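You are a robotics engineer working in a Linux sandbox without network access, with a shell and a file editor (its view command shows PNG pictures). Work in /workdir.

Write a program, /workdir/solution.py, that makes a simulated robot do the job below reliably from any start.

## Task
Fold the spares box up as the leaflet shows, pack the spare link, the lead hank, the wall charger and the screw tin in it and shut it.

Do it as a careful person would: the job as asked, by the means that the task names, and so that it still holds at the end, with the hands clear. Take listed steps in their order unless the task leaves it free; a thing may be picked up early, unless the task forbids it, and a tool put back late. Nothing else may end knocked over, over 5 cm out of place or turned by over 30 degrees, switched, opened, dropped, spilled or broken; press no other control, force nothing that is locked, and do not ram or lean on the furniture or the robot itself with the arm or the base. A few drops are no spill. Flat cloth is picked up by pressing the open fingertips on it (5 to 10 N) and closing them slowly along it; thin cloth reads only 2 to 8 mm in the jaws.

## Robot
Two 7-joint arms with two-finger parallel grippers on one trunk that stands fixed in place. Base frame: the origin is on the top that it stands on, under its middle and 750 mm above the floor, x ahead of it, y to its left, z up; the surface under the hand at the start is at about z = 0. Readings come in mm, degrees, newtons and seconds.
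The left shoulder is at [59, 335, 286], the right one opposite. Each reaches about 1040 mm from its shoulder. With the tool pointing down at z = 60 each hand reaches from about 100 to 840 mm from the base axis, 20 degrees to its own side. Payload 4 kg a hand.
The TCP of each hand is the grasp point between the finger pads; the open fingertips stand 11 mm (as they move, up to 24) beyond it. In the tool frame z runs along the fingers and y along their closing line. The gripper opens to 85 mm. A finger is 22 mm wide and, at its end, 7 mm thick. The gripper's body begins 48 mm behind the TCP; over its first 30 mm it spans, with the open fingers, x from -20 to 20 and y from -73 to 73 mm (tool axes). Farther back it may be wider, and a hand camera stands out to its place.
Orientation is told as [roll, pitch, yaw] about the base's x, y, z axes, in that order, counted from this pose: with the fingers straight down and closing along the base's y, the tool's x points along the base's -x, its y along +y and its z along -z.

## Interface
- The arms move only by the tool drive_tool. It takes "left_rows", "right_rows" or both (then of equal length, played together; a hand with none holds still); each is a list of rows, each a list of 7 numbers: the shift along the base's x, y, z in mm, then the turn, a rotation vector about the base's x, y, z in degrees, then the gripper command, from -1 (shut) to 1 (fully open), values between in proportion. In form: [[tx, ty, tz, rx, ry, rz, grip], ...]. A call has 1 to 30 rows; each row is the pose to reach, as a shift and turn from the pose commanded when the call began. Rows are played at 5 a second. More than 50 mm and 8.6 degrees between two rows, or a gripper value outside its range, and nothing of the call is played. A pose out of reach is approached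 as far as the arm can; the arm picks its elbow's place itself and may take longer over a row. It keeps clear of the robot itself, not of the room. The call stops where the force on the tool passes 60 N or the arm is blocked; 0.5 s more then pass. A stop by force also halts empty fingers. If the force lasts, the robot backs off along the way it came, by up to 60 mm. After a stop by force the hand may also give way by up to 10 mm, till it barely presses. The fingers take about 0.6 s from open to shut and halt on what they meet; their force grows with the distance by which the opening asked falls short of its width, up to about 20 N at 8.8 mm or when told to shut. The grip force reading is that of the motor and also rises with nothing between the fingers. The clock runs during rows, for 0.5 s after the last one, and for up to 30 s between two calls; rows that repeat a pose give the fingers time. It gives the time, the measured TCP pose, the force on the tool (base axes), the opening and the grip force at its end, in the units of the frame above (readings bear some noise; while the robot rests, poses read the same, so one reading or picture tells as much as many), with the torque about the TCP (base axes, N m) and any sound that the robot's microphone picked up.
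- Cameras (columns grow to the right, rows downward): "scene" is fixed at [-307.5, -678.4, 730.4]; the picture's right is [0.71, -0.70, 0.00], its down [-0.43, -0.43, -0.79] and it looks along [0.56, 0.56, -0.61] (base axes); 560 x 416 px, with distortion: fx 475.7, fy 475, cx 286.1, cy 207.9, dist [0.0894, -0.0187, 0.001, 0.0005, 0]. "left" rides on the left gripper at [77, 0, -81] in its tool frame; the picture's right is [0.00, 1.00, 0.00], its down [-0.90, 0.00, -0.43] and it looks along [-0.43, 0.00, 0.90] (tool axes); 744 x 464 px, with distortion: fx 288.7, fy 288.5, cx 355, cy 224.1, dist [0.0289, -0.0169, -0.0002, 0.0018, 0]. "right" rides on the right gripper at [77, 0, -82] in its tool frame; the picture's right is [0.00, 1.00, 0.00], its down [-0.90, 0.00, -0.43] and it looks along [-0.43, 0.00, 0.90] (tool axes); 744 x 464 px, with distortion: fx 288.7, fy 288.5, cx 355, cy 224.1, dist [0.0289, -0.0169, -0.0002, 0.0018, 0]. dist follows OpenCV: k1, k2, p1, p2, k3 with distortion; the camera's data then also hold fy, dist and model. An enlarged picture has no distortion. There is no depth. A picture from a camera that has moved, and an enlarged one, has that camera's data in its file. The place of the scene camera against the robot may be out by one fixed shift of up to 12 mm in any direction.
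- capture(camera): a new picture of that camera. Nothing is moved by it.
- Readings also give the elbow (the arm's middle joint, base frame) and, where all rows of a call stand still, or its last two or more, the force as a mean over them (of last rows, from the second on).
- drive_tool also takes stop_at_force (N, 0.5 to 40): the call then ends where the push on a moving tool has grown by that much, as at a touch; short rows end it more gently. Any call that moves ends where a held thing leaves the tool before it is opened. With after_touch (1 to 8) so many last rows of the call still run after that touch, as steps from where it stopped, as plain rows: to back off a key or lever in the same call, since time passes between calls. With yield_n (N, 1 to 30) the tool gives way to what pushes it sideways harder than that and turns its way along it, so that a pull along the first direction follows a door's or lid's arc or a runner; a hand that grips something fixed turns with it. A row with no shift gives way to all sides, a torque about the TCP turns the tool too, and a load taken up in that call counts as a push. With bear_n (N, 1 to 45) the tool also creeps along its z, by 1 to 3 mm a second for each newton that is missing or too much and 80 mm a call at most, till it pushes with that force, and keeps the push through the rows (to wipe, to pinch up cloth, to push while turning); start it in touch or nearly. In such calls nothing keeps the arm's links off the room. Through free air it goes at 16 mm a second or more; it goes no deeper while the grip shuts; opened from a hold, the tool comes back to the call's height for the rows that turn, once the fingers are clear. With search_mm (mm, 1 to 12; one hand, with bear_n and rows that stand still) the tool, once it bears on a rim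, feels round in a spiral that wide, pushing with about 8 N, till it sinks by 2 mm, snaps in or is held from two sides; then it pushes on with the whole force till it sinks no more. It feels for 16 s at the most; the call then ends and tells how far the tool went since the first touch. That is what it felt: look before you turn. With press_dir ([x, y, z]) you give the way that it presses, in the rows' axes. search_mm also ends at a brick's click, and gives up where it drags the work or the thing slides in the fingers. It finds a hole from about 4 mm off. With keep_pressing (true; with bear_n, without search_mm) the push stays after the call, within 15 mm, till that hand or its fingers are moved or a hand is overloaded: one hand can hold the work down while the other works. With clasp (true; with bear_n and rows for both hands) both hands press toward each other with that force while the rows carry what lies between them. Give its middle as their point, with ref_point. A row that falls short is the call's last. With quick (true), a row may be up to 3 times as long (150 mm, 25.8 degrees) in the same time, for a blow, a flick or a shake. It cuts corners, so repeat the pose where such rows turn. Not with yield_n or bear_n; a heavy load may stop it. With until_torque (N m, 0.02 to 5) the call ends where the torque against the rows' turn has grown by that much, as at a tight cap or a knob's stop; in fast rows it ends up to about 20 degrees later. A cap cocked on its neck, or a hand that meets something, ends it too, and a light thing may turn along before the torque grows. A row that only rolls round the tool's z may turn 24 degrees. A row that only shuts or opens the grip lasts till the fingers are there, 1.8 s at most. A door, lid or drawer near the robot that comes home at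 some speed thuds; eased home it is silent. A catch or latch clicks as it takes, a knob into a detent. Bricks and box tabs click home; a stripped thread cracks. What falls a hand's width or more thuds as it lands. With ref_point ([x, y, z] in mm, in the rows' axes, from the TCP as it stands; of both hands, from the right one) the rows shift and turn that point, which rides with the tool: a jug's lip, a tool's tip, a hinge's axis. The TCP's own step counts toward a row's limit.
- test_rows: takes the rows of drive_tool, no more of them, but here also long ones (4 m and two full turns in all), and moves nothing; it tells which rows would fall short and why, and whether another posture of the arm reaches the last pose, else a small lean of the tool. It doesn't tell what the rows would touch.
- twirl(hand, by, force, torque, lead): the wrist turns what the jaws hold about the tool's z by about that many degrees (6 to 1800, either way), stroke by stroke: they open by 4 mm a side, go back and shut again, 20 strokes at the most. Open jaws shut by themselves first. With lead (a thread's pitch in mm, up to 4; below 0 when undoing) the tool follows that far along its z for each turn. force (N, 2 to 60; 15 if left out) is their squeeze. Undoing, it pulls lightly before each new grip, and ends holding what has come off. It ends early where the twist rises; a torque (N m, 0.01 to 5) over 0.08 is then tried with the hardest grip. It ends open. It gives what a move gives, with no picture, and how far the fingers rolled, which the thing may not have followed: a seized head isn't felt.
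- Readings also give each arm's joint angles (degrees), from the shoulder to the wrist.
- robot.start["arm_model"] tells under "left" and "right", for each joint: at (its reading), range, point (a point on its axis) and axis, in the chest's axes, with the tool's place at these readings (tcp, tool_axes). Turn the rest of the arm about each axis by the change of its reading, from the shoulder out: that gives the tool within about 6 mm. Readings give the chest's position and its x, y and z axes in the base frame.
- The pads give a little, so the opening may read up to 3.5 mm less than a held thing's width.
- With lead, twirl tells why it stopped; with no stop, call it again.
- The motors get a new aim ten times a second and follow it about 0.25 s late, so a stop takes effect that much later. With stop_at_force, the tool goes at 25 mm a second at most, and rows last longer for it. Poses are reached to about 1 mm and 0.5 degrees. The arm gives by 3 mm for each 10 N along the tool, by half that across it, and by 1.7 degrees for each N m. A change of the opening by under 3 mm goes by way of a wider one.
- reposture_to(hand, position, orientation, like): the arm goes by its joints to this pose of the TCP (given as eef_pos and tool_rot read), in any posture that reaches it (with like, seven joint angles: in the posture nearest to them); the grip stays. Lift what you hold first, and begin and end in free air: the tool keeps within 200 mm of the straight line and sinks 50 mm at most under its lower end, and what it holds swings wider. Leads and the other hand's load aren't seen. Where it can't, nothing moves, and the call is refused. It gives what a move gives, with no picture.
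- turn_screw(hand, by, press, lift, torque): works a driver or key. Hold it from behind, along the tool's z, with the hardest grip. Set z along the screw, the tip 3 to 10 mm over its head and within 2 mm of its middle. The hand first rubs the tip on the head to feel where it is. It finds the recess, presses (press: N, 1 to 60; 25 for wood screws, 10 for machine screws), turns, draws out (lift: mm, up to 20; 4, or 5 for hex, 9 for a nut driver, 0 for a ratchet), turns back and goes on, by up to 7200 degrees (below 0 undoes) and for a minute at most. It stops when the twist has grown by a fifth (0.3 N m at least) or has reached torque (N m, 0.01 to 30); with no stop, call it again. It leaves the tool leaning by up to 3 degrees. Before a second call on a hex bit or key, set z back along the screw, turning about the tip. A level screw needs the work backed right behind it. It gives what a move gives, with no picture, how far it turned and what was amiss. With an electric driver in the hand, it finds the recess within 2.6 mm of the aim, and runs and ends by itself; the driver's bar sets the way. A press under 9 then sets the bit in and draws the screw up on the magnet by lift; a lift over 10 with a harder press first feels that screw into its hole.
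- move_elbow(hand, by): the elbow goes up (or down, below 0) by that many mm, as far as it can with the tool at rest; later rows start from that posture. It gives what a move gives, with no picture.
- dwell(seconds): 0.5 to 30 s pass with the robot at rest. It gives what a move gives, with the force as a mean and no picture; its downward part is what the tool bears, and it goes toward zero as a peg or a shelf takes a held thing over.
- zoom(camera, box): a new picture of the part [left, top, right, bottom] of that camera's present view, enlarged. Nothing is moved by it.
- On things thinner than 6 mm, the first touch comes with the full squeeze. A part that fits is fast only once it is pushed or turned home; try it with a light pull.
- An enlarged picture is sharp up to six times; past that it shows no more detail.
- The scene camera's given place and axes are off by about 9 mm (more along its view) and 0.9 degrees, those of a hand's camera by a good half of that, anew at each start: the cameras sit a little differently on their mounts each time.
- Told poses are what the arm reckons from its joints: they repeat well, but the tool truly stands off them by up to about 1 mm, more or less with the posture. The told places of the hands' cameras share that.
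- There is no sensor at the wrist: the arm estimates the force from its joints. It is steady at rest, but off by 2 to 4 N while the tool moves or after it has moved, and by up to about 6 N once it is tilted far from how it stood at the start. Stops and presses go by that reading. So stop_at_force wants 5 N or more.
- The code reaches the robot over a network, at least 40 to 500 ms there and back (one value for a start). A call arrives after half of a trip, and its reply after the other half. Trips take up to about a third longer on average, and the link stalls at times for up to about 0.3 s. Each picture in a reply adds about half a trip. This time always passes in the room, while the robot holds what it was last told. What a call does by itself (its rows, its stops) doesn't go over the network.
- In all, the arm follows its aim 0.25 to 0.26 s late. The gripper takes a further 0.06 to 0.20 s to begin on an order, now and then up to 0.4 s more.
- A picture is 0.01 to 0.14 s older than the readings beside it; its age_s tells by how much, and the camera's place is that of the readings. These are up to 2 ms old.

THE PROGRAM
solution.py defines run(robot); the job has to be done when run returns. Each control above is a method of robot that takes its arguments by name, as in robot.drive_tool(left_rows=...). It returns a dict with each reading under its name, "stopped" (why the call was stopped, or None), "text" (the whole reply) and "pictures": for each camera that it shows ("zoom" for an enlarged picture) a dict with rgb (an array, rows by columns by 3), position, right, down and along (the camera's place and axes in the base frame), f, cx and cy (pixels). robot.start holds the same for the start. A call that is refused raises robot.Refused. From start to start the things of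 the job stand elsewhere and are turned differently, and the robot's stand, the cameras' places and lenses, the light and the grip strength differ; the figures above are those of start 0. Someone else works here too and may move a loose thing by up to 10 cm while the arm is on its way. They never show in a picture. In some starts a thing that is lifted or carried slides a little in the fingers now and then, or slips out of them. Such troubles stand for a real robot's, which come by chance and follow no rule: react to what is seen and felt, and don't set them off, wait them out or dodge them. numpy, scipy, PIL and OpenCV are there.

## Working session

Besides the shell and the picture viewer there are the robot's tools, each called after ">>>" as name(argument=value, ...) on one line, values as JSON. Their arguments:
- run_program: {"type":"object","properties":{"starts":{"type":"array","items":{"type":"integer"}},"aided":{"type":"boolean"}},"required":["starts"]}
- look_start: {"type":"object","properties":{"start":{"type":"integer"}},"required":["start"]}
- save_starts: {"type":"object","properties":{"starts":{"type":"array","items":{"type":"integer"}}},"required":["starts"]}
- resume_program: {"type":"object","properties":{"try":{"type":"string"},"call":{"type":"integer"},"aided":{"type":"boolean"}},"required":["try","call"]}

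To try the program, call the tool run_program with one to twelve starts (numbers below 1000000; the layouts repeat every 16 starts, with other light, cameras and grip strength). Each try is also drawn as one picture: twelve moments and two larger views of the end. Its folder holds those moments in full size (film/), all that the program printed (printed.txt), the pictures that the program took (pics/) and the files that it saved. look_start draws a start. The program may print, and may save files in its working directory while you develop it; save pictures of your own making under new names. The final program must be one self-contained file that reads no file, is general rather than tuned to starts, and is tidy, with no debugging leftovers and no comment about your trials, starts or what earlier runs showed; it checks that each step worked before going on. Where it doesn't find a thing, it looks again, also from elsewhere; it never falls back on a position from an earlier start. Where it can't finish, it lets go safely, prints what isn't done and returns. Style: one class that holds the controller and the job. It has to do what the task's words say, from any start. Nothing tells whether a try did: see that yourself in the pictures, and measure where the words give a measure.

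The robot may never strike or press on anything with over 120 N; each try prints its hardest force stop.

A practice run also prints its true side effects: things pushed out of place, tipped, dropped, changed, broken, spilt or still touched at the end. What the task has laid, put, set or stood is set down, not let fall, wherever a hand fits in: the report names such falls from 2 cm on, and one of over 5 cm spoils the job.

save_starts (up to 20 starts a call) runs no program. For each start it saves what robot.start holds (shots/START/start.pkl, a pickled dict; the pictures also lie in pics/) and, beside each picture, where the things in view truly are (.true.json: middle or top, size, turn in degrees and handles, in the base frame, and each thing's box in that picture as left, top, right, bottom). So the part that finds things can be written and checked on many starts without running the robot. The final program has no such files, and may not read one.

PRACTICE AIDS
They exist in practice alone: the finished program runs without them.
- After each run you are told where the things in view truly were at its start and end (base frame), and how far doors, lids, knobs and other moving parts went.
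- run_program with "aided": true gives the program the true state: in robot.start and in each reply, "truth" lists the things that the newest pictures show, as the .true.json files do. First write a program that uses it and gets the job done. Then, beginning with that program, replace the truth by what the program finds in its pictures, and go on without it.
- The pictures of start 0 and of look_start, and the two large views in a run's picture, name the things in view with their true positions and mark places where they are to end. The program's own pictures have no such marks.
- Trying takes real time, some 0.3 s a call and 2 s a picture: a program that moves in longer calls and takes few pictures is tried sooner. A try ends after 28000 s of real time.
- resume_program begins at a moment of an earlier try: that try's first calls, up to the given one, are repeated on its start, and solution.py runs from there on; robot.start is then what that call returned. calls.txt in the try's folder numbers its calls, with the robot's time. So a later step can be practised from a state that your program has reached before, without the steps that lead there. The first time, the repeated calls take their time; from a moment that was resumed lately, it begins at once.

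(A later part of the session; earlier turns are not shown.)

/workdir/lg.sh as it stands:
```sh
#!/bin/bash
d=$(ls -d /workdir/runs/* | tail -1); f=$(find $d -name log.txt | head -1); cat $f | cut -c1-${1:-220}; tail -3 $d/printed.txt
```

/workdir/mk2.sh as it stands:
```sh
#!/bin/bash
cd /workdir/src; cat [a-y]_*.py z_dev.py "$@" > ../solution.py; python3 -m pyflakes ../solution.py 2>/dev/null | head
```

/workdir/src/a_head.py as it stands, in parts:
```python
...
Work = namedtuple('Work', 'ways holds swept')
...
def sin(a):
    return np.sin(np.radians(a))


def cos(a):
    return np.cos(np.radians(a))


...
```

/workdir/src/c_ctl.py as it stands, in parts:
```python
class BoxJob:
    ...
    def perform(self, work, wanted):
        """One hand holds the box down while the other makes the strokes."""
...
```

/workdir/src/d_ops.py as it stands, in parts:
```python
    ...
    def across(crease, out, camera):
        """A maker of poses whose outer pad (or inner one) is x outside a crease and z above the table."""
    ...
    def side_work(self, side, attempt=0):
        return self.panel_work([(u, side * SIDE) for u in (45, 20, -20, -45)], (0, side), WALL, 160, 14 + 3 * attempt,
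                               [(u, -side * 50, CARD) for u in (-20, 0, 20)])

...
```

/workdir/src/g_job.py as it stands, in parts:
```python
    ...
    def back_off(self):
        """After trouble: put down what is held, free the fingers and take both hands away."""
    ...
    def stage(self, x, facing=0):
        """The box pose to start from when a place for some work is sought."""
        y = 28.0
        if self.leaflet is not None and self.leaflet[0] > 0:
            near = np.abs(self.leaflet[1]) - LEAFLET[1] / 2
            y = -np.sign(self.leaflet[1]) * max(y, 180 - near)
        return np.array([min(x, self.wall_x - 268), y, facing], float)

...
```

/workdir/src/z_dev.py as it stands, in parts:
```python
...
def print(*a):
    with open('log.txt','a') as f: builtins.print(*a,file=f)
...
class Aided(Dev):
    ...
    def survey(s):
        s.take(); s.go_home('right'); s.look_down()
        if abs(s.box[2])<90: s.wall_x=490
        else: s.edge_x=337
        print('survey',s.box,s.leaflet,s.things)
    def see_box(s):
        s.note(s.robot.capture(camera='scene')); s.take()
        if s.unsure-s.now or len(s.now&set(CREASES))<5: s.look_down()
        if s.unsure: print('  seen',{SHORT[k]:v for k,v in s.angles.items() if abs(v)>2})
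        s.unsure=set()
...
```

```bash
cd /workdir; ./lg.sh
```

```text
 258 l p(50,1,330) e(0,0,0) F(-0,0,-1) w0 g29   >> SL=73 SR=74 eLB=90 eLF=72 eRB=90 eRF=72 box[220.3  27.3  -0.6]
  cast left start [-124.    35.    30.4  270.    -4.8    0.    60. ] hold [24.6 -3.3 26.  90.  16.  -8.   0. ] box [220.3  27.3  -0.6] cpu 2.5
 275 r p(24,-4,36) e(-1,-0,-0) F(-1,-0,-0) w0 g32   >> 
 277 r p(24,-4,27) e(-1,-0,15) F(-3,-7,37) w0 g30   >> 
 287 l p(-124,35,31) e(-0,-0,0) F(0,0,1) w61 g0   >> 
 292 l p(-115,37,20) e(-12,2,1) F(-21,2,5) w63 g11   >>  box[224.6  28.6  -1.4]
 293 l p(-113,39,29) e(-12,4,-1) F(-22,4,2) w63 g11   >> h2=6 h3=6 box[228.4  28.6  -2.1]
 294 l p(-111,39,36) e(-13,4,1) F(-23,3,5) w63 g13   >> h2=12 h3=12
 296 l p(-105,39,41) e(-14,4,2) F(-24,4,10) w64 g14   >> h2=14 h3=23
 297 l p(-95,38,45) e(-11,3,5) F(-19,4,17) w63 g14   >> h2=7 h3=49
 298 l p(-82,38,46) e(-7,3,8) F(-11,5,24) w63 g14   >> h2=2 h3=74
 300 l p(-119,35,29) e(-0,0,0) F(-0,0,0) w60 g0   >> h2=-1 h3=26
 301 l p(-90,35,46) e(-2,-0,0) F(-5,1,1) w60 g2   >> h1=4 h2=8 h3=62
 303 l p(-75,34,45) e(-4,-1,1) F(-6,-0,4) w61 g3   >> h1=1 h2=11 h3=90
 304 l p(-59,34,34) e(-1,-1,2) F(-1,-1,6) w60 g3   >> eLF=74 eRF=74 h2=8 h3=139
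 305 l p(-57,34,28) e(-1,-1,3) F(-1,-2,9) w61 g3   >> h3=155
 307 l p(-93,35,54) e(-1,-0,1) F(2,1,1) w60 g0   >> SL=70 eLF=72 eRF=72 h2=1 h3=80
 328 r p(106,-318,330) e(0,-0,-0) F(0,-1,-1) w0 g32   >>  box[226.4  28.8  -2.6]
  seen {'h3': 80.0, 'SL': 70.4, 'eLF': 71.9, 'eLB': 90.0, 'SR': 72.7, 'eRF': 71.9, 'eRB': 90.4}
calls 30
  cast left start [-92.3  35.   41.4 270.   -4.8   0.   60. ] hold [ 24.6  -3.3  26.  180.   16.   -8.    0. ] box [226.4  28.8  -2.6] cpu 3.1
 344 r p(24,-3,36) e(-0,-0,-0) F(-0,-1,1) w0 g32   >> 
 346 r p(23,-4,28) e(-1,-0,16) F(-3,-8,40) w0 g30   >> 
 355 l p(-93,35,41) e(-0,-0,-0) F(-1,1,0) w61 g0   >> 
 358 l p(-79,37,20) e(-10,2,1) F(-18,0,5) w63 g10   >> h3=85 box[229.2  30.2  -3. ]
 360 l p(-68,38,47) e(-8,3,1) F(-14,4,4) w63 g9   >> h1=37 box[232.4  31.2  -3.9]
 363 l p(-42,35,67) e(-2,-0,-1) F(-5,-1,-5) w61 g3   >> SR=71 eLF=97 eRF=97 h1=93 h3=76
 366 l p(-54,35,68) e(-1,-0,1) F(-2,-1,2) w33 g1   >> SL=68 h1=90 h3=81 box[236.4  30.6  -3.9]
 367 l p(-55,35,66) e(2,-0,5) F(4,3,18) w34 g6   >> eRF=94 h3=85
 368 l p(-51,35,66) e(5,-0,10) F(5,7,34) w35 g9   >> SL=70 eLF=102 eRF=99 h1=92
 370 l p(-43,35,65) e(9,-0,15) F(11,9,45) w37 g15   >> SL=73 eLF=106 eRF=104 h1=95 h2=4
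 371 l p(-45,36,67) e(0,0,0) F(-2,1,8) w29 g2 stopped in row 2 (left hand): the force on the tool passed its limit a  >> SR=73 eLF=102 eRF=102 h3=88
  File "solution.py", line 298, in go
    raise Trouble(stopped)
<run_path>.Trouble: stopped in row 2 (left hand): the force on the tool passed its limit at 64 N (the readings are from after the stop); the commanded pose is now the measured one
```

```bash
cd /workdir/src; cat > t7.py <<'E'
class T(Aided):
    def panel_work(self, creases, out, width, most, bite, spots):
        w=super().panel_work(creases, out, width, most, bite, spots); ways=[]
        for (rank, crease), camera, (cost,st) in zip([x for x in enumerate(creases) for _ in (0,1)], [1,-1]*9, w.ways):
            at = self.across(crease, out, camera); r=width-5
            def over(a, push=0): return at(r * cos(a) + 1.5 * sin(a), 1.5 + r * sin(a) - 1.5 * cos(a) - push, 46)
            ways.append((cost,st[:4]+[[over(a) for a in (100,115,130)]]+[[over(a,p)]*2 for a,p in ((140,0),(148,1),(155,3),(162,5),(168,7),(172,9),(172,12),(172,15))]+st[5:]))
        return Work(ways,w.holds,[])
def run(robot):
    c=T(robot); c.survey(); wanted=c.stage(222); c.clear_table=lambda *a: False
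    for side in (1,-1):
        try: c.perform(c.side_work(side),wanted)
        except Trouble as e: print(e); c.back_off()
        c.unsure={'left side'}; c.see_box()
E
cd ..; ./mk2.sh t7.py
```

```text
(no output)
```

>>> run_program(starts=[9], aided=true)

```text
start 9: the program ran to its end; ended at 125 s after 58 calls; force stops 0; side effects: none; picture: runs/054_start9/film.png
truly, at the start (base frame, mm): spares box middle [200.0, -16.0, 2.0], turned -96.0 degrees; spare link middle [132.0, 222.0, 8.0], turned 3.0 degrees; spares box inside top [201.0, -16.0, 3.0], turned -96.0 degrees; lead hank middle [270.0, 171.0, 11.0], turned -3.0 degrees; wall charger middle [55.0, -198.0, 11.0], turned -120.0 degrees; screw tin middle [130.0, -263.0, 9.0], turned -68.0 degrees; box leaflet middle [368.0, -372.0, 133.0], turned -87.0 degrees; spares box right lid wing middle [357.0, -139.0, 2.0], turned to 0.0 degrees (shut 90.0, open 0.0); spares box left lid wing middle [379.0, 72.0, 2.0], turned to 0.0 degrees (shut 90.0, open 0.0); spares box left back ear middle [296.0, 90.0, 2.0], turned to 0.0 degrees (shut 90.0, open 0.0); spares box right back ear middle [272.0, -140.0, 2.0], turned to 0.0 degrees (shut 90.0, open 0.0); spares box lid flap middle [441.0, -41.0, 2.0], turned to 0.0 degrees (shut 90.0, open 0.0); spares box lid middle [365.0, -33.0, 2.0], turned to -0.0 degrees (shut 90.0, open 0.0); spares box back wall middle [285.0, -25.0, 2.0], turned to -0.0 degrees (shut 90.0, open 0.0); spares box left side middle [212.0, 99.0, 2.0], turned to 0.0 degrees (shut 90.0, open 0.0); spares box right side middle [188.0, -131.0, 2.0], turned to 0.0 degrees (shut 90.0, open 0.0)
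truly, at the end (base frame, mm): spares box middle [222.0, 28.0, 2.0], turned -90.0 degrees; spare link middle [132.0, 222.0, 8.0], turned 3.0 degrees; spares box inside top [224.0, 28.0, 3.0], turned -90.0 degrees; lead hank middle [270.0, 171.0, 11.0], turned -3.0 degrees; wall charger middle [55.0, -198.0, 11.0], turned -120.0 degrees; screw tin middle [130.0, -263.0, 9.0], turned -68.0 degrees; box leaflet middle [368.0, -372.0, 133.0], turned -87.0 degrees; spares box left back ear middle [301.0, 140.0, 20.0], turned to -43.5 degrees (shut 90.0, open 0.0); spares box left side middle [222.0, 125.0, 21.0], turned to 89.7 degrees (shut 90.0, open 0.0); spares box left lid wing middle [391.0, 134.0, 2.0], turned to 0.0 degrees (shut 90.0, open 0.0); spares box right back ear middle [301.0, -84.0, 19.0], turned to -43.3 degrees (shut 90.0, open 0.0); spares box left front ear middle [142.0, 141.0, 20.0], turned to -43.2 degrees (shut 90.0, open 0.0); spares box right side middle [222.0, -69.0, 21.0], turned to 86.0 degrees (shut 90.0, open 0.0); spares box right lid wing middle [391.0, -78.0, 2.0], turned to -0.0 degrees (shut 90.0, open 0.0); spares box right front ear middle [141.0, -85.0, 19.0], turned to -42.2 degrees (shut 90.0, open 0.0); spares box back wall middle [308.0, 28.0, 2.0], turned to 0.2 degrees (shut 90.0, open 0.0)
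truly, parts that move: spares box right lid wing turns from 90 (shut) to 0 (open) degrees: 0 at the start, 0 to 0 on the way, -0 at the end; spares box left lid wing turns from 90 (shut) to 0 (open) degrees: 0 at the start, 0 to 0 on the way, 0 at the end; spares box left back ear turns from 90 (shut) to 0 (open) degrees: 0 at the start, -78.9 to 0.1 on the way, -43.5 at the end; spares box right back ear turns from 90 (shut) to 0 (open) degrees: 0 at the start, -78.9 to 0.8 on the way, -43.3 at the end; spares box lid flap turns from 90 (shut) to 0 (open) degrees: 0 at the start, 0 to 0 on the way, 0 at the end; spares box lid turns from 90 (shut) to 0 (open) degrees: -0 at the start, -0.2 to -0 on the way, -0.2 at the end; spares box back wall turns from 90 (shut) to 0 (open) degrees: -0 at the start, -0 to 0.5 on the way, 0.2 at the end; spares box left side turns from 90 (shut) to 0 (open) degrees: 0 at the start, 0 to 161.4 on the way, 89.7 at the end
```

```bash
cd /workdir; ./lg.sh
```

```text
   2 r p(158,-259,330) e(-0,-0,-0) F(0,0,0) w0 g32   >>  box[199.9 -16.   -6. ]
survey [199.8 -16.   -6. ] [ 368. -372.    3.] {'spare link': array([132., 222.,   3.]), 'lead hank': array([270., 171.,  -3.]), 'wall charger': array([  55., -198., -120.]), 'screw tin': array([ 130., -263.,  -68.])}
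  cast left start [ 45.  112.1  30.4 180.    0.    4.8  60. ] hold [  0.  -50.   27.1 180.    0.    0.    0. ] box [199.8 -16.   -6. ] cpu 0.9
  17 r p(0,-51,37) e(0,-1,0) F(0,-1,-0) w0 g32   >> 
  18 r p(0,-50,26) e(0,-0,13) F(-3,-5,39) w0 g30   >> 
  25 l p(44,112,30) e(-1,-0,-1) F(0,0,1) w60 g0   >> 
  28 l p(45,104,19) e(-0,12,-0) F(4,21,5) w63 g11   >> 
  30 l p(45,93,45) e(-0,8,1) F(3,16,6) w63 g9   >> SL=43
  32 l p(45,118,25) e(0,-0,-0) F(0,-1,2) w46 g0   >> SL=18
  34 l p(44,79,51) e(-1,2,-2) F(1,5,-3) w46 g2   >> SL=86
  36 l p(44,57,51) e(-1,2,-1) F(-0,5,1) w46 g2   >> SL=125
  37 l p(44,53,47) e(-1,2,-0) F(-1,5,2) w47 g2   >> SL=134
  38 l p(44,50,45) e(-1,2,2) F(-1,6,8) w47 g4   >> SL=139 eLB=-9 eLF=-9
  39 l p(45,48,42) e(-0,2,5) F(-2,6,14) w47 g4   >> SL=145 eLB=-23 eLF=-23
  40 l p(44,47,38) e(-1,3,7) F(-3,7,19) w48 g6   >> SL=152 eLB=-47 eLF=-47
  41 l p(44,47,33) e(-1,4,7) F(-2,8,21) w48 g7   >> SL=161 eLB=-78 eLF=-78
  43 l p(45,51,30) e(-0,8,8) F(-1,16,26) w50 g12   >> 
  44 l p(45,54,27) e(-0,11,8) F(-0,21,28) w52 g15   >> 
  46 l p(45,49,22) e(-0,7,6) F(-2,13,18) w51 g9   >> eLB=-76 eLF=-76
  49 l p(45,90,77) e(-0,1,1) F(1,-0,-1) w46 g0   >> SL=82 eLB=-44 eLF=-43
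  seen {'SL': 81.7, 'eLF': -43.2, 'eLB': -43.6}
  move box [200.  -16.3  -6.2] -> [222.  28.   0.]
  68 l p(34,101,36) e(-1,1,0) F(-1,-0,2) w36 g0   >> 
  70 l p(35,96,36) e(-0,-0,0) F(-1,2,1) w3 g35   >> SL=90
  73 l p(42,146,36) e(0,0,0) F(-0,-2,0) w3 g35   >>  box[222.1  27.2  -0. ]
  74 l p(35,101,36) e(-0,0,-0) F(-1,-1,1) w36 g0   >> 
  cast right start [  20.  -112.1   30.4 -180.     0.    -4.8   60. ] hold [20.  53.4 26.9 45.   0.   8.   0. ] box [221.2  27.8   0.1] cpu 1.0
  81 l p(20,53,37) e(-0,0,-0) F(0,-0,1) w0 g32   >> 
  82 l p(20,53,26) e(-0,-0,13) F(-5,5,38) w0 g30   >> 
  90 r p(20,-112,30) e(0,-0,-1) F(-1,2,0) w60 g0   >> 
  94 r p(20,-103,20) e(0,-11,-0) F(-0,-21,10) w64 g13   >> 
  96 r p(20,-94,44) e(0,-8,-1) F(-1,-16,8) w63 g11   >> SR=40
  98 r p(20,-118,24) e(0,-0,-1) F(-2,-0,-0) w46 g0   >> SR=17
 100 r p(20,-78,51) e(-0,-2,-2) F(1,-5,-3) w46 g2   >> SR=87
 101 r p(19,-57,50) e(-1,-1,-1) F(-1,-5,2) w47 g2   >> SR=127
 102 r p(19,-53,47) e(-1,-2,-0) F(-1,-6,4) w47 g2   >> SR=135
 104 r p(19,-50,45) e(-1,-2,2) F(-1,-6,9) w47 g3   >> SR=140 eRB=-11 eRF=-11
 105 r p(19,-48,42) e(-1,-2,5) F(-4,-4,17) w47 g5   >> SR=146 eRB=-26 eRF=-26
 106 r p(20,-47,37) e(-0,-2,5) F(-2,-6,16) w48 g6   >> SR=156 eRB=-59 eRF=-59
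 107 r p(20,-48,33) e(-0,-5,6) F(-3,-11,23) w49 g9   >> SR=161 eRB=-79 eRF=-79
 108 r p(20,-53,29) e(-0,-10,7) F(-3,-20,26) w50 g15   >> 
 110 r p(20,-57,24) e(-0,-14,5) F(-3,-28,25) w52 g18   >>  box[221.6  28.7  -0.3]
 111 r p(20,-49,21) e(0,-7,5) F(-3,-16,21) w52 g13   >> 
 114 r p(20,-90,77) e(-0,-1,0) F(-1,-0,0) w46 g0   >> SR=86 eRB=-43 eRF=-42
  seen {'SL': 89.7, 'eLF': -43.2, 'eLB': -43.5, 'SR': 86.0, 'eRF': -42.2, 'eRB': -43.3}
```

```bash
cd /workdir; ls; ls src; wc -l src/*; cat src/a_head.py src/b_model.py
```

```text
dev
lg.sh
mk.sh
mk2.sh
mon.py
off.py
pics
runs
shots
solution.py
src
start0
a_head.py
b_model.py
c_ctl.py
d_ops.py
e_things.py
g_job.py
t1.py
t2.py
t3.py
t4.py
t5.py
t6.py
t7.py
z_dev.py
  197 src/a_head.py
   35 src/b_model.py
  290 src/c_ctl.py
  153 src/d_ops.py
  103 src/e_things.py
   98 src/g_job.py
    8 src/t1.py
   11 src/t2.py
    7 src/t3.py
    2 src/t4.py
    4 src/t5.py
    8 src/t6.py
   14 src/t7.py
   85 src/z_dev.py
 1015 total
"""Fold the spares box from its flat blank, pack it and shut it.

Lengths are in mm, angles in degrees. The box frame has its origin under the middle of the
floor, u toward the lid and v to the left of that; a box pose is (x, y, direction of u).
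A hand pose is (x, y, z, yaw, lean_x, lean_y, opening), where the lean tells how far the wrist
tilts toward x and y.
"""
import itertools
from collections import namedtuple

import cv2
import numpy as np
from scipy.optimize import least_squares
from scipy.spatial.transform import Rotation

HANDS = ('left', 'right')
SIGN = {'left': 1, 'right': -1}
OTHER = {'left': 'right', 'right': 'left'}
TOOL_DOWN = np.diag([-1.0, 1.0, -1.0])
WRIST_BACK = 309.5          # from the TCP to the middle of the wrist
LEAST_REACH = 248           # the arm cannot bring its wrist nearer to its shoulder
YAW_RANGE = (-28, 285)      # of the left hand; the right one mirrors it
HOME = (330, 290, 330)      # where the left hand waits; the right one mirrors it

# The blank: where its creases lie and how wide its panels are.
CARD = 3.0
END = 66.6                  # floor middle to the front and back creases
SIDE = 96.45                # floor middle to the side creases
EAR = 63.2                  # floor middle to the ear creases
WALL = 38.0
LID = 123.0
WING, WING_WIDTH = 92.0, 28.0
FLAP_WIDTH = 29.6
FRONT_WIDTH = 79.7          # front wall, wall top and inner wall together
RIM = 41.0                  # height of the finished walls

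# The things to pack, in their order: size, and pose in the box.
THINGS = {
    'spare link': ((109, 19, 16), (35, -25, 90)),
    'lead hank': ((92, 33, 22), (1.5, 53, 0)),
    'wall charger': ((44, 34, 22), (-13, -52, 90)),
    'screw tin': ((35, 35, 18), (-13, 2, 90)),
}
CARRY_Z = 48                # the underside of a carried thing just clears the walls

# A piece of two-handed work, in the box frame: ways to do it (each a cost and a list of strokes),
# poses in which the other hand may hold the box down, and balls that the moving card sweeps through.
Work = namedtuple('Work', 'ways holds swept')


class Trouble(Exception):
    """A step could not be done as meant."""


class Slipped(Trouble):
    """What the hand carried has left it."""


def sin(a):
    return np.sin(np.radians(a))


def cos(a):
    return np.cos(np.radians(a))


def wrap(a, period=360):
    return (a + period / 2) % period - period / 2


def turn(vector):
    """Matrix of a rotation vector, or matrices of many."""
    return Rotation.from_rotvec(np.radians(vector)).as_matrix()


def spin(points, a):
    """Plane points turned about the origin."""
    return np.asarray(points, float) @ np.array([[cos(a), sin(a)], [-sin(a), cos(a)]])


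def to_base(points, frame):
    """Points (plane or spatial) of a frame (x, y, angle) in the base frame."""
    points = np.array(points, float)
    points[..., :2] = spin(points[..., :2], frame[2]) + frame[:2]
    return points


def from_base(points, frame):
    return spin(np.asarray(points, float)[..., :2] - frame[:2], -frame[2])


def tool_axes(poses):
    poses = np.asarray(poses, float)
    zero = np.zeros(poses.shape[:-1])
    lean = turn(np.stack([-poses[..., 5], poses[..., 4], zero], -1))
    return lean @ turn(np.stack([zero, zero, poses[..., 3]], -1)) @ TOOL_DOWN


def tip_length(opening):
    """How far the fingertips stand beyond the TCP."""
    return np.sqrt(57.5 ** 2 - (opening / 2 - 5.6) ** 2) - 33.1


def tip_pose(tip, yaw, lean=(0, 0), opening=0, pad=(0, 0)):
    """The pose with the middle of the fingertips at tip, or the pad that lies toward pad."""
    pose = np.array([0, 0, 0, yaw, *lean, opening], float)
    axes = tool_axes(pose)
    offset = np.sign(axes[:2, 1] @ pad) * opening / 2
    pose[:3] = np.asarray(tip) - axes @ [0, offset, tip_length(opening)]
    return pose


def holds_at(spots, yaws=range(0, 360, 45), leans=(0, -8, 8, -16, 16)):
    """Poses with the shut fingertips on any of the spots."""
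    return np.array([tip_pose(spot, yaw, lean) for spot in spots for yaw in yaws
                     for lean in itertools.product(leans, (0, -8, 8, -16, 16))])


def placed(hand, poses, frame):
    """Poses of a frame in the base frame, their yaw wound into the hand's range."""
    poses = to_base(poses, frame)
    poses[..., 4:6] = spin(poses[..., 4:6], frame[2])
    middle = SIGN[hand] * np.mean(YAW_RANGE)
    poses[..., 3] = middle + wrap(poses[..., 3] + frame[2] - middle)
    return poses


def changed(pose, **values):
    pose = np.array(pose, float)
    for name, value in values.items():
        pose[('x', 'y', 'z', 'yaw', 'lean_x', 'lean_y', 'opening').index(name)] = value
    return pose


def in_steps(start, poses, step=35.0):
    """Rows along the poses, none too long or too sharply turned."""
    rows = []
    for pose in np.asarray(poses, float):
        change = pose - start
        count = int(max(np.linalg.norm(change[:3]) / step, np.linalg.norm(change[3:6]) / 7.5) - 1e-6) + 1
        rows += [np.append(start[:6] + change[:6] * k / count, pose[6]) for k in range(1, count + 1)]
        start = pose
    return np.array(rows)


def hand_balls(poses):
    """Balls (x, y, z, radius) that enclose the hand, its camera and the wrist at each pose."""
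    poses = np.atleast_2d(np.asarray(poses, float))
    opening = poses[:, 6]
    share, tip = opening / 85, tip_length(opening)
    balls = [(0, 0, -105, 40), (0, 0, -145, 46), (0, 0, -190, 47), (0, 0, -235, 47), (0, 0, -280, 48),
             (0, 0, -320, 52), (-40, 0, -85, 22), (-40, 0, -108, 22), (80, 0, -93, 24), (52, 0, -108, 12)]
    for side in (1, -1):
        balls += [(0, side * (opening / 2 + 4), tip - 11, 11), (0, side * (opening / 2 + 4), tip - 30, 12),
                  (0, side * 15, -65, 25), (55, side * 25, -160, 28),
                  (0, side * (20 + 42 * share), -22 - 18 * share, 15),
                  (0, side * (36 + 26 * share), -42 - 19 * share, 15),
                  (0, side * (52 + 10 * share), -62 - 20 * share, 15)]
    balls = np.stack([np.stack(np.broadcast_arrays(*ball, opening)[:4], -1) for ball in balls], 1)
    balls[..., :3] = poses[:, None, :3] + np.einsum('nij,nkj->nki', tool_axes(poses), balls[..., :3])
    return balls


def gaps(balls, others):
    """For each set of balls, its least distance from any of the others."""
    others = others.reshape(-1, 4)
    flat = balls.reshape(-1, 4)
    square = (flat[:, :3] ** 2).sum(1)[:, None] + (others[:, :3] ** 2).sum(1) - 2 * flat[:, :3] @ others[:, :3].T
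    apart = (np.sqrt(np.maximum(square, 0)) - others[:, 3]).min(1) - flat[:, 3]
    return apart.reshape(balls.shape[:-1]).min(-1)


def wrists(poses):
    return poses[..., :3] - WRIST_BACK * tool_axes(poses)[..., 2]


def outside(points, frame, size):
    """How far plane points lie outside a rectangle about a frame's origin (below 0 inside)."""
    over = np.abs(from_base(points, frame)) - np.asarray(size[:2]) / 2
    return np.linalg.norm(np.maximum(over, 0), axis=-1) + np.minimum(over.max(-1), 0)


def along_outline(corners, step):
    """Points along a closed outline."""
    corners = np.asarray(corners, float)
    return np.vstack([np.linspace(a, b, int(np.linalg.norm(b - a) / step) + 1, endpoint=False)
                      for a, b in zip(corners, np.roll(corners, -1, 0))])


def mirrored(half):
    return [*half, *[(u, -v) for u, v in half[::-1]]]


def thing_balls(name, pose, bottom=0):
    length, width, height = THINGS[name][0]
    along = np.linspace(-1, 1, 2 + length // 25) * (length - width) / 2
    return np.array([(*to_base([u, 0], pose), bottom + height / 2, width / 2 + 2) for u in along])


# Each crease: the crease that carries it, a point on it and the way from it to its panel, and
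# that panel's outline; all as on the flat blank. The floor is carried by nothing.
FLOOR = mirrored([(-END, 97), (END, 97)])
CREASES = {
    'front wall': (None, (-END, 0), (-1, 0), mirrored([(-104.5, 97.3), (-END, 97.3)])),
    'wall top': ('front wall', (-104.5, 0), (-1, 0), mirrored([(-111.1, 92.7), (-104.5, 92.7)])),
    'inner wall': ('wall top', (-111.1, 0), (-1, 0), mirrored([(-146.3, 90), (-111.1, 92.7)])),
    'back wall': (None, (END, 0), (1, 0), mirrored([(END, 97.3), (104.5, 97.3)])),
    'lid': ('back wall', (104.5, 0), (1, 0), mirrored([(104.5, WING), (227.5, WING)])),
    'lid flap': ('lid', (227.5, 0), (1, 0), mirrored([(227.5, 87), (257.1, 80)])),
}
for _name, _side in (('left', 1), ('right', -1)):
    for _part, _parent, _point, _out, _outline in (
            ('side', None, (0, SIDE), (0, 1), [(-EAR, SIDE), (-EAR, 134.7), (EAR, 134.7), (EAR, SIDE)]),
            ('front ear', _name + ' side', (-EAR, 0), (-1, 0), [(-EAR, 99), (-112, 99), (-112, 122), (-92.5, 132.5), (-EAR, 132.5)]),
            ('back ear', _name + ' side', (EAR, 0), (1, 0), [(EAR, 100), (EAR, 133), (89.5, 133), (109, 123.5), (109, 100)]),
            ('lid wing', 'lid', (0, WING), (0, 1), [(111, WING), (144, 120), (209, 120), (220, WING)])):
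        CREASES[f'{_name} {_part}'] = (_parent, *[np.multiply(p, (1, _side)) for p in (_point, _out, _outline)])

LEAFLET = (193.0, 420.0, 268.0)


def panels(angles, depth=CARD / 2):
    """The panels' outlines in the box frame with the creases at these angles, at a depth in the card."""
    frames = {None: (np.eye(3), np.zeros(3))}
    outlines = [np.column_stack([FLOOR, [depth] * len(FLOOR)])]
    for name, (parent, point, out, outline) in CREASES.items():
        axes, origin = frames[parent]
        point = np.array([*point, CARD / 2])
        bend = turn(np.multiply((out[1], -out[0], 0), angles[name]))
        frames[name] = axes, origin = axes @ bend, origin + axes @ (point - bend @ point)
        outlines.append(np.column_stack([outline, [depth] * len(outline)]) @ axes.T + origin)
    return outlines
```

```bash
cd /workdir; cat src/c_ctl.py
```

```text
class BoxJob:
    """The controller of both arms and the job that it does."""

    def __init__(self, robot):
        self.robot = robot
        self.state = robot.start
        self.aim = {}                   # the pose last commanded to each hand
        for hand in HANDS:
            self.aim[hand] = np.array([0, 0, 0, 0, 0, 0, min(self.state[hand + '_gripper_width'], 85.0)])
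            self.aim[hand] = self.measured(hand)
        self.heard = ''
        self.box = None                 # pose of the box
        self.angles = dict.fromkeys(CREASES, 0.0)
        self.things = {}                # pose of each thing that lies on the table
        self.leaflet = None
        self.wall_x = self.edge_x = np.inf
        self.unsure = set()             # creases that were worked on since they were last seen
        self.packed = []
        self.load = None                # the hand that carries something

    # ------------------------------------------------------------------ moving the arms

    def measured(self, hand):
        axes = Rotation.from_euler('xyz', self.state[hand + '_tool_rot'], degrees=True).as_matrix()
        up = axes[:, 2]
        lean = np.degrees(np.arccos(np.clip(up[2], -1, 1))) * up[:2] / max(np.linalg.norm(up[:2]), 1e-9)
        level = turn([lean[1], -lean[0], 0]) @ axes
        last = self.aim[hand]
        yaw = last[3] + wrap(np.degrees(np.arctan2(level[1, 0], level[0, 0])) - last[3])
        return np.array([*self.state[hand + '_eef_pos'], yaw, *lean, last[6]])

    def rows(self, hand, poses):
        start = self.aim[hand]
        turns = Rotation.from_matrix(tool_axes(poses) @ tool_axes(start).T).as_rotvec(degrees=True)
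        return np.column_stack([poses[:, :3] - start[:3], turns, poses[:, 6] / 42.5 - 1]).tolist()

    def go(self, hand, poses, step=35.0, carrying=False, **options):
        """Lead a hand along the poses. True if a touch that was asked for has ended the move."""
        path = in_steps(self.aim[hand], poses, step)
        other, kept = OTHER[hand], self.aim[OTHER[hand]]
        while len(path):
            part = path[:20]
            rows = {hand + '_rows': self.rows(hand, part)}
            if self.aim[other] is not kept:
                rows[other + '_rows'] = self.rows(other, np.tile(kept, (len(part), 1)))
            self.state = self.robot.drive_tool(**rows, **options)
            text, stopped = self.state['text'], self.state['stopped']
            self.heard += ' '.join(line for line in text.splitlines() if line.startswith('heard'))
            if not stopped and 'short by' not in text:
                self.aim[hand], self.aim[other], path = part[-1], kept, path[20:]
                continue
            self.aim = {each: self.measured(each) for each in HANDS}
            if not stopped:
                raise Trouble(f'the {hand} arm cannot reach its pose')
            if 'held thing left' in stopped:
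                if carrying:
                    raise Slipped(f'the {hand} hand has lost what it held')
                row = int(stopped.split('row ')[1].split()[0])
                self.aim[hand][6] = part[row - 1, 6]
                path = in_steps(self.aim[hand], path[row - 1:], step)
            elif 'stop_at_force' in options:
                return True
            else:
                raise Trouble(stopped)
        return False

    def room(self, hand, poses, balls=None):
        """For each pose, the least room between the hand and the robot, the wall or the leaflet."""
        poses = np.atleast_2d(poses)
        balls = hand_balls(poses) if balls is None else balls
        x, y, z, radius = np.moveaxis(balls, -1, 0)
        room = np.minimum(np.hypot(x, y) - np.where(z - radius < 100, 38, 22), self.wall_x - x)
        room = np.minimum(room, np.hypot(np.hypot(x - 60, np.abs(y) - 330), np.maximum(z - 300, 0)) - 52)
        if self.leaflet is not None:
            beside = outside(balls[..., :2], self.leaflet, LEAFLET)
            above = z - LEAFLET[2]
            room = np.minimum(room, np.where(above > 0, np.hypot(np.maximum(beside, 0), above), beside))
        reach = np.linalg.norm(wrists(poses) - [60, 330 * SIGN[hand], 286], axis=1) - LEAST_REACH
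        yaw = SIGN[hand] * poses[:, 3]
        twist = np.where((yaw < YAW_RANGE[0]) | (yaw > YAW_RANGE[1]), -np.inf, np.inf)
        return np.min([(room - radius).min(1), reach, twist], axis=0)

    def arm_balls(self, hand):
        """Balls that enclose a whole arm as it stands."""
        joints = [np.array([60, 330 * SIGN[hand], 286]), np.array(self.state[hand + '_elbow']), wrists(self.aim[hand])]
        links = np.vstack([np.linspace(a, b, 9) for a, b in zip(joints, joints[1:])])
        return np.vstack([hand_balls(self.aim[hand])[0], np.column_stack([links, np.full(len(links), 50)])])

    def card_balls(self, above):
        """Balls along the edges of the card, as far as it stands above a height, in the box frame."""
        points = np.vstack([along_outline(panel, 12) for panel in panels(self.angles)])
        points = np.vstack([points[points[:, 2] > above], [0, 0, -1000]])
        return np.column_stack([points, np.full(len(points), 6)])

    def box_balls(self, above):
        return to_base(self.card_balls(above), self.box)

    def route_room(self, hand, poses, others=()):
        """The least room along a route, the other arm and some more balls counted."""
        path = in_steps(poses[0], poses, 25)
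        balls = hand_balls(path)
        return min(self.room(hand, path, balls).min(), gaps(balls, np.vstack([self.arm_balls(OTHER[hand]), *others])).min())

    @staticmethod
    def home(hand):
        return np.array([HOME[0], HOME[1] * SIGN[hand], HOME[2], 0, 0, 0, 0.0])

    def travel(self, hand, goal):
        """Go up, across and down to a pose, by the first route that has room."""
        start = self.aim[hand]
        card = [] if self.box is None else [self.box_balls(5)]
        enough = min(self.route_room(hand, [start]), self.route_room(hand, [goal]), 11) - 1
        stops = [None, *itertools.product((250, 160, 340), SIGN[hand] * np.array([110, 200, 20, -80]))]
        best, top = None, -np.inf
        for stop, rise, sink in itertools.product(stops, (140, 230, 330), (140, 230, 330)):
            up, over = changed(start, z=max(rise, start[2])), changed(goal, z=max(sink, goal[2]))
            via = [changed(pose, x=stop[0], y=stop[1]) for pose in (up, over)] if stop else []
            room = min(self.route_room(hand, [start, up]), self.route_room(hand, [up, *via, over], card),
                       self.route_room(hand, [over, goal]))
            if room > top:
                best, top = [up, *via, over, goal], room
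            if top >= enough:
                break
        if top < min(enough, 0) - 5:
            raise Trouble(f'the {hand} hand has no free way')
        self.go(hand, best, 45)

    def go_home(self, *hands):
        for hand in hands or HANDS:
            if np.abs(self.aim[hand] - self.home(hand))[:6].max() > 2:
                self.travel(hand, self.home(hand))

    # ------------------------------------------------------------------ working on the box

    def footprint(self):
        """Points round the card as it now stands, in the box frame."""
        corners = np.vstack([panel[:, :2] for panel in panels(self.angles)])
        return along_outline(cv2.convexHull(corners.astype(np.float32))[:, 0], 12)

    def box_room(self, footprint, box):
        points = to_base(footprint, box)
        room = self.wall_x - points[:, 0].max()
        if self.leaflet is not None:
            room = min(room, outside(points, self.leaflet, LEAFLET).min())
        return room

    def choices(self, work):
        """Each way to do the work with all its poses, and the holds that stay out of its way."""
        hold_balls = hand_balls(work.holds)
        card = self.card_balls(8)
        clear = gaps(hold_balls, np.vstack([card, *work.swept])) > -1
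        holds, hold_balls = work.holds[clear], hold_balls[clear]
        choices = []
        for cost, strokes in work.ways:
            poses = np.vstack(strokes)
            poses = np.vstack([poses, *[changed(poses[k], z=max(z, poses[k, 2])) for k in (0, -1) for z in (90, 170)]])
            poses = poses[np.unique(np.round(poses / 9), axis=0, return_index=True)[1]]
            apart = gaps(hold_balls, hand_balls(poses))
            push = strokes[0][-1][:2] - strokes[0][0][:2]
            lever = np.abs((holds[:, :2] - strokes[0][0][:2]) @ spin(push, 90)) / np.linalg.norm(push)
            costs = cost + 0.4 * np.hypot(holds[:, 4], holds[:, 5]) + 0.15 * lever
            keep = apart > 5
            if keep.any():
                choices.append((costs[keep], strokes, poses, holds[keep], hold_balls[keep], apart[keep]))
        return choices

    def cast(self, choices, box, margin):
        """The best (hand, strokes, hold) with the box at this pose, or None."""
        best, top = None, -np.inf
        for costs, strokes, poses, holds, hold_balls, apart in choices:
            for hand in HANDS:
                path = placed(hand, poses, box)
                room = self.room(hand, path).min()
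                if room < margin:
                    continue
                held = placed(OTHER[hand], holds, box)
                own_side = (SIGN[hand] * wrists(path)[:, 1]).min() - SIGN[hand] * wrists(held)[:, 1] - 40
                rooms = np.min([self.room(OTHER[hand], held, to_base(hold_balls, box)), apart + 3, own_side], axis=0)
                scores = np.minimum(np.minimum(rooms, room), 14) - costs + 0.15 * min(SIGN[hand] * path[0, 1], 0)
                scores[rooms < margin] = -np.inf
                if scores.max() > top:
                    best, top = (hand, strokes, holds[scores.argmax()]), scores.max()
        return best

    def stage_for(self, choices, wanted):
        """The box pose nearest to the wanted one at which the work can be done."""
        footprint = self.footprint()
        shifts = np.array(list(itertools.product(range(-100, 101, 10), range(-80, 91, 10), (0, -8, 8))), float)
        for shift in shifts[np.argsort(np.linalg.norm(shifts * [1, 1, 3], axis=1), kind='stable')]:
            box = wanted + shift
            if self.box_room(footprint, box) >= 8 and self.cast(choices, box, 8):
                return box
        raise Trouble('there is no room to work on the box')

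    def set_up(self, work, wanted):
        """Bring the box to where the work can be done and clear the table round it."""
        choices = self.choices(work)
        for _ in range(4):
            cast = abs(wrap(self.box[2] - wanted[2])) < 90 and self.cast(choices, self.box, 2)
            if not cast:
                self.move_box(self.stage_for(choices, wanted))
            elif not self.clear_table([self.box], hand_balls(placed(cast[0], np.vstack(cast[1]), self.box))):
                return cast
            self.see_box()
        raise Trouble('the box does not come to rest where it can be worked on')

    def perform(self, work, wanted):
        """One hand holds the box down while the other makes the strokes."""
        hand, strokes, hold = self.set_up(work, wanted)
        holder = OTHER[hand]
        hold = placed(holder, hold, self.box)
        self.travel(holder, changed(hold, z=hold[2] + 10))
        self.go(holder, [changed(hold, z=hold[2] + dz) for dz in (3, -2, -8, -14)])
        self.travel(hand, placed(hand, strokes[0][0], self.box))
        box, anchor = self.box, self.measured(holder)[:2]
        for stroke in strokes:
            self.go(hand, placed(hand, stroke, self.box))
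            self.box = box + np.append(self.measured(holder)[:2] - anchor, 0)     # it slides with the holder
        self.go_home(hand, holder)

    def move_box(self, goal):
        """Pinch a raised side and slide the box; to turn it round, lift it over the things."""
        swing = wrap(goal[2] - self.box[2])
        raised = [side for side, name in ((1, 'left side'), (-1, 'right side')) if self.angles[name] > 55]
        if not raised:
            return self.drag_box(goal)
        lift = 32 if abs(swing) > 90 else 0
        pivot = np.array([95.0, 0]) if lift else np.zeros(2)
        best, top = None, -np.inf
        for swing in ([swing, swing - 360 * np.sign(swing)] if lift else [swing]):
            boxes = self.box_path(goal, swing, pivot)
            for hand, side, u, yaw, lean in itertools.product(HANDS, raised, (35, 0, -30), (0, 180), (0, 10, -10)):
                grip = tip_pose([u, side * SIDE, 12], yaw, (lean, 0))
                path = np.array([placed(hand, grip, box) for box in boxes])
                path[:, 3] = path[0, 3] + boxes[:, 2] - boxes[0, 2]
                room = self.route_room(hand, [changed(pose, opening=36) for pose in path])
                score = min(room, 20) - 0.4 * abs(lean) - 0.05 * abs(u - 35)
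                if room > 0 and score > top:
                    best, top = (hand, grip, side, boxes, path), score
        if best is None:
            raise Trouble('no hand can move the box')
        hand, grip, side, boxes, path = best
        if self.clear_table(boxes[-1:] if lift else boxes):
            return
        lean_out = 12 * cos(self.angles['left side' if side > 0 else 'right side'])

        def astride(pose, box, opening):
            shift = spin([0, side * (opening / 12 + lean_out / 2)], box[2])
            return changed(pose, x=pose[0] + shift[0], y=pose[1] + shift[1], opening=opening)

        self.travel(hand, astride(path[0], boxes[0], 36))
        self.go(hand, [astride(path[0], boxes[0], 18), path[0], path[0], path[0]])
        width = self.state[hand + '_gripper_width']
        if not 0.5 < width < 7:
            self.go(hand, [changed(path[0], opening=36)])
            self.go_home(hand)
            raise Trouble('the hand has missed the side of the box')
        path[:, 2] += lift
        end = changed(path[-1], z=path[-1, 2] - lift)
        self.go(hand, [*path, end], 15, carrying=True)
        self.box = np.array(goal, float)
        self.go(hand, [astride(end, goal, 18), astride(end, goal, 36), astride(end, goal, 36)])
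        self.go_home(hand)

    def box_path(self, goal, swing, pivot):
        """Box poses on the way to the goal. A long swing is made where the lid passes the post."""
        start, end = to_base(pivot, self.box), to_base(pivot, goal)
        if abs(swing) > 90:
            far = np.array([max(end[0], 255), end[1]])
            keys = [(*start, 0), (*far, 0), (*far, swing), (*end, swing)]
        else:
            keys = [(*start, 0), (*end, swing)]
        path = np.vstack([np.linspace(a, b, int(np.abs(np.subtract(b, a)).max() / 6) + 2) for a, b in zip(keys, keys[1:])])
        return np.array([(*(place[:2] - spin(pivot, self.box[2] + place[2])), self.box[2] + place[2]) for place in path])

    def drag_box(self, goal):
        """Press both fingertips on the flat blank and slide it."""
        goal = np.array([*goal[:2], self.box[2] + np.clip(wrap(goal[2] - self.box[2]), -10, 10)])
        boxes = self.box_path(goal, goal[2] - self.box[2], np.zeros(2))
        if self.clear_table(boxes):
            return
        options = [(hand, np.array([placed(hand, tip_pose([u, 0, CARD - 4], yaw, opening=60), box) for box in boxes]))
                   for hand in HANDS for u in (45, 0) for yaw in (0, 180)]
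        hand, path = max(options, key=lambda option: min(self.route_room(*option), 20))
        self.travel(hand, changed(path[0], z=path[0, 2] + 10))
        self.go(hand, [changed(path[0], z=path[0, 2] + 4), *path])
        self.box = goal
        self.go_home(hand)
```

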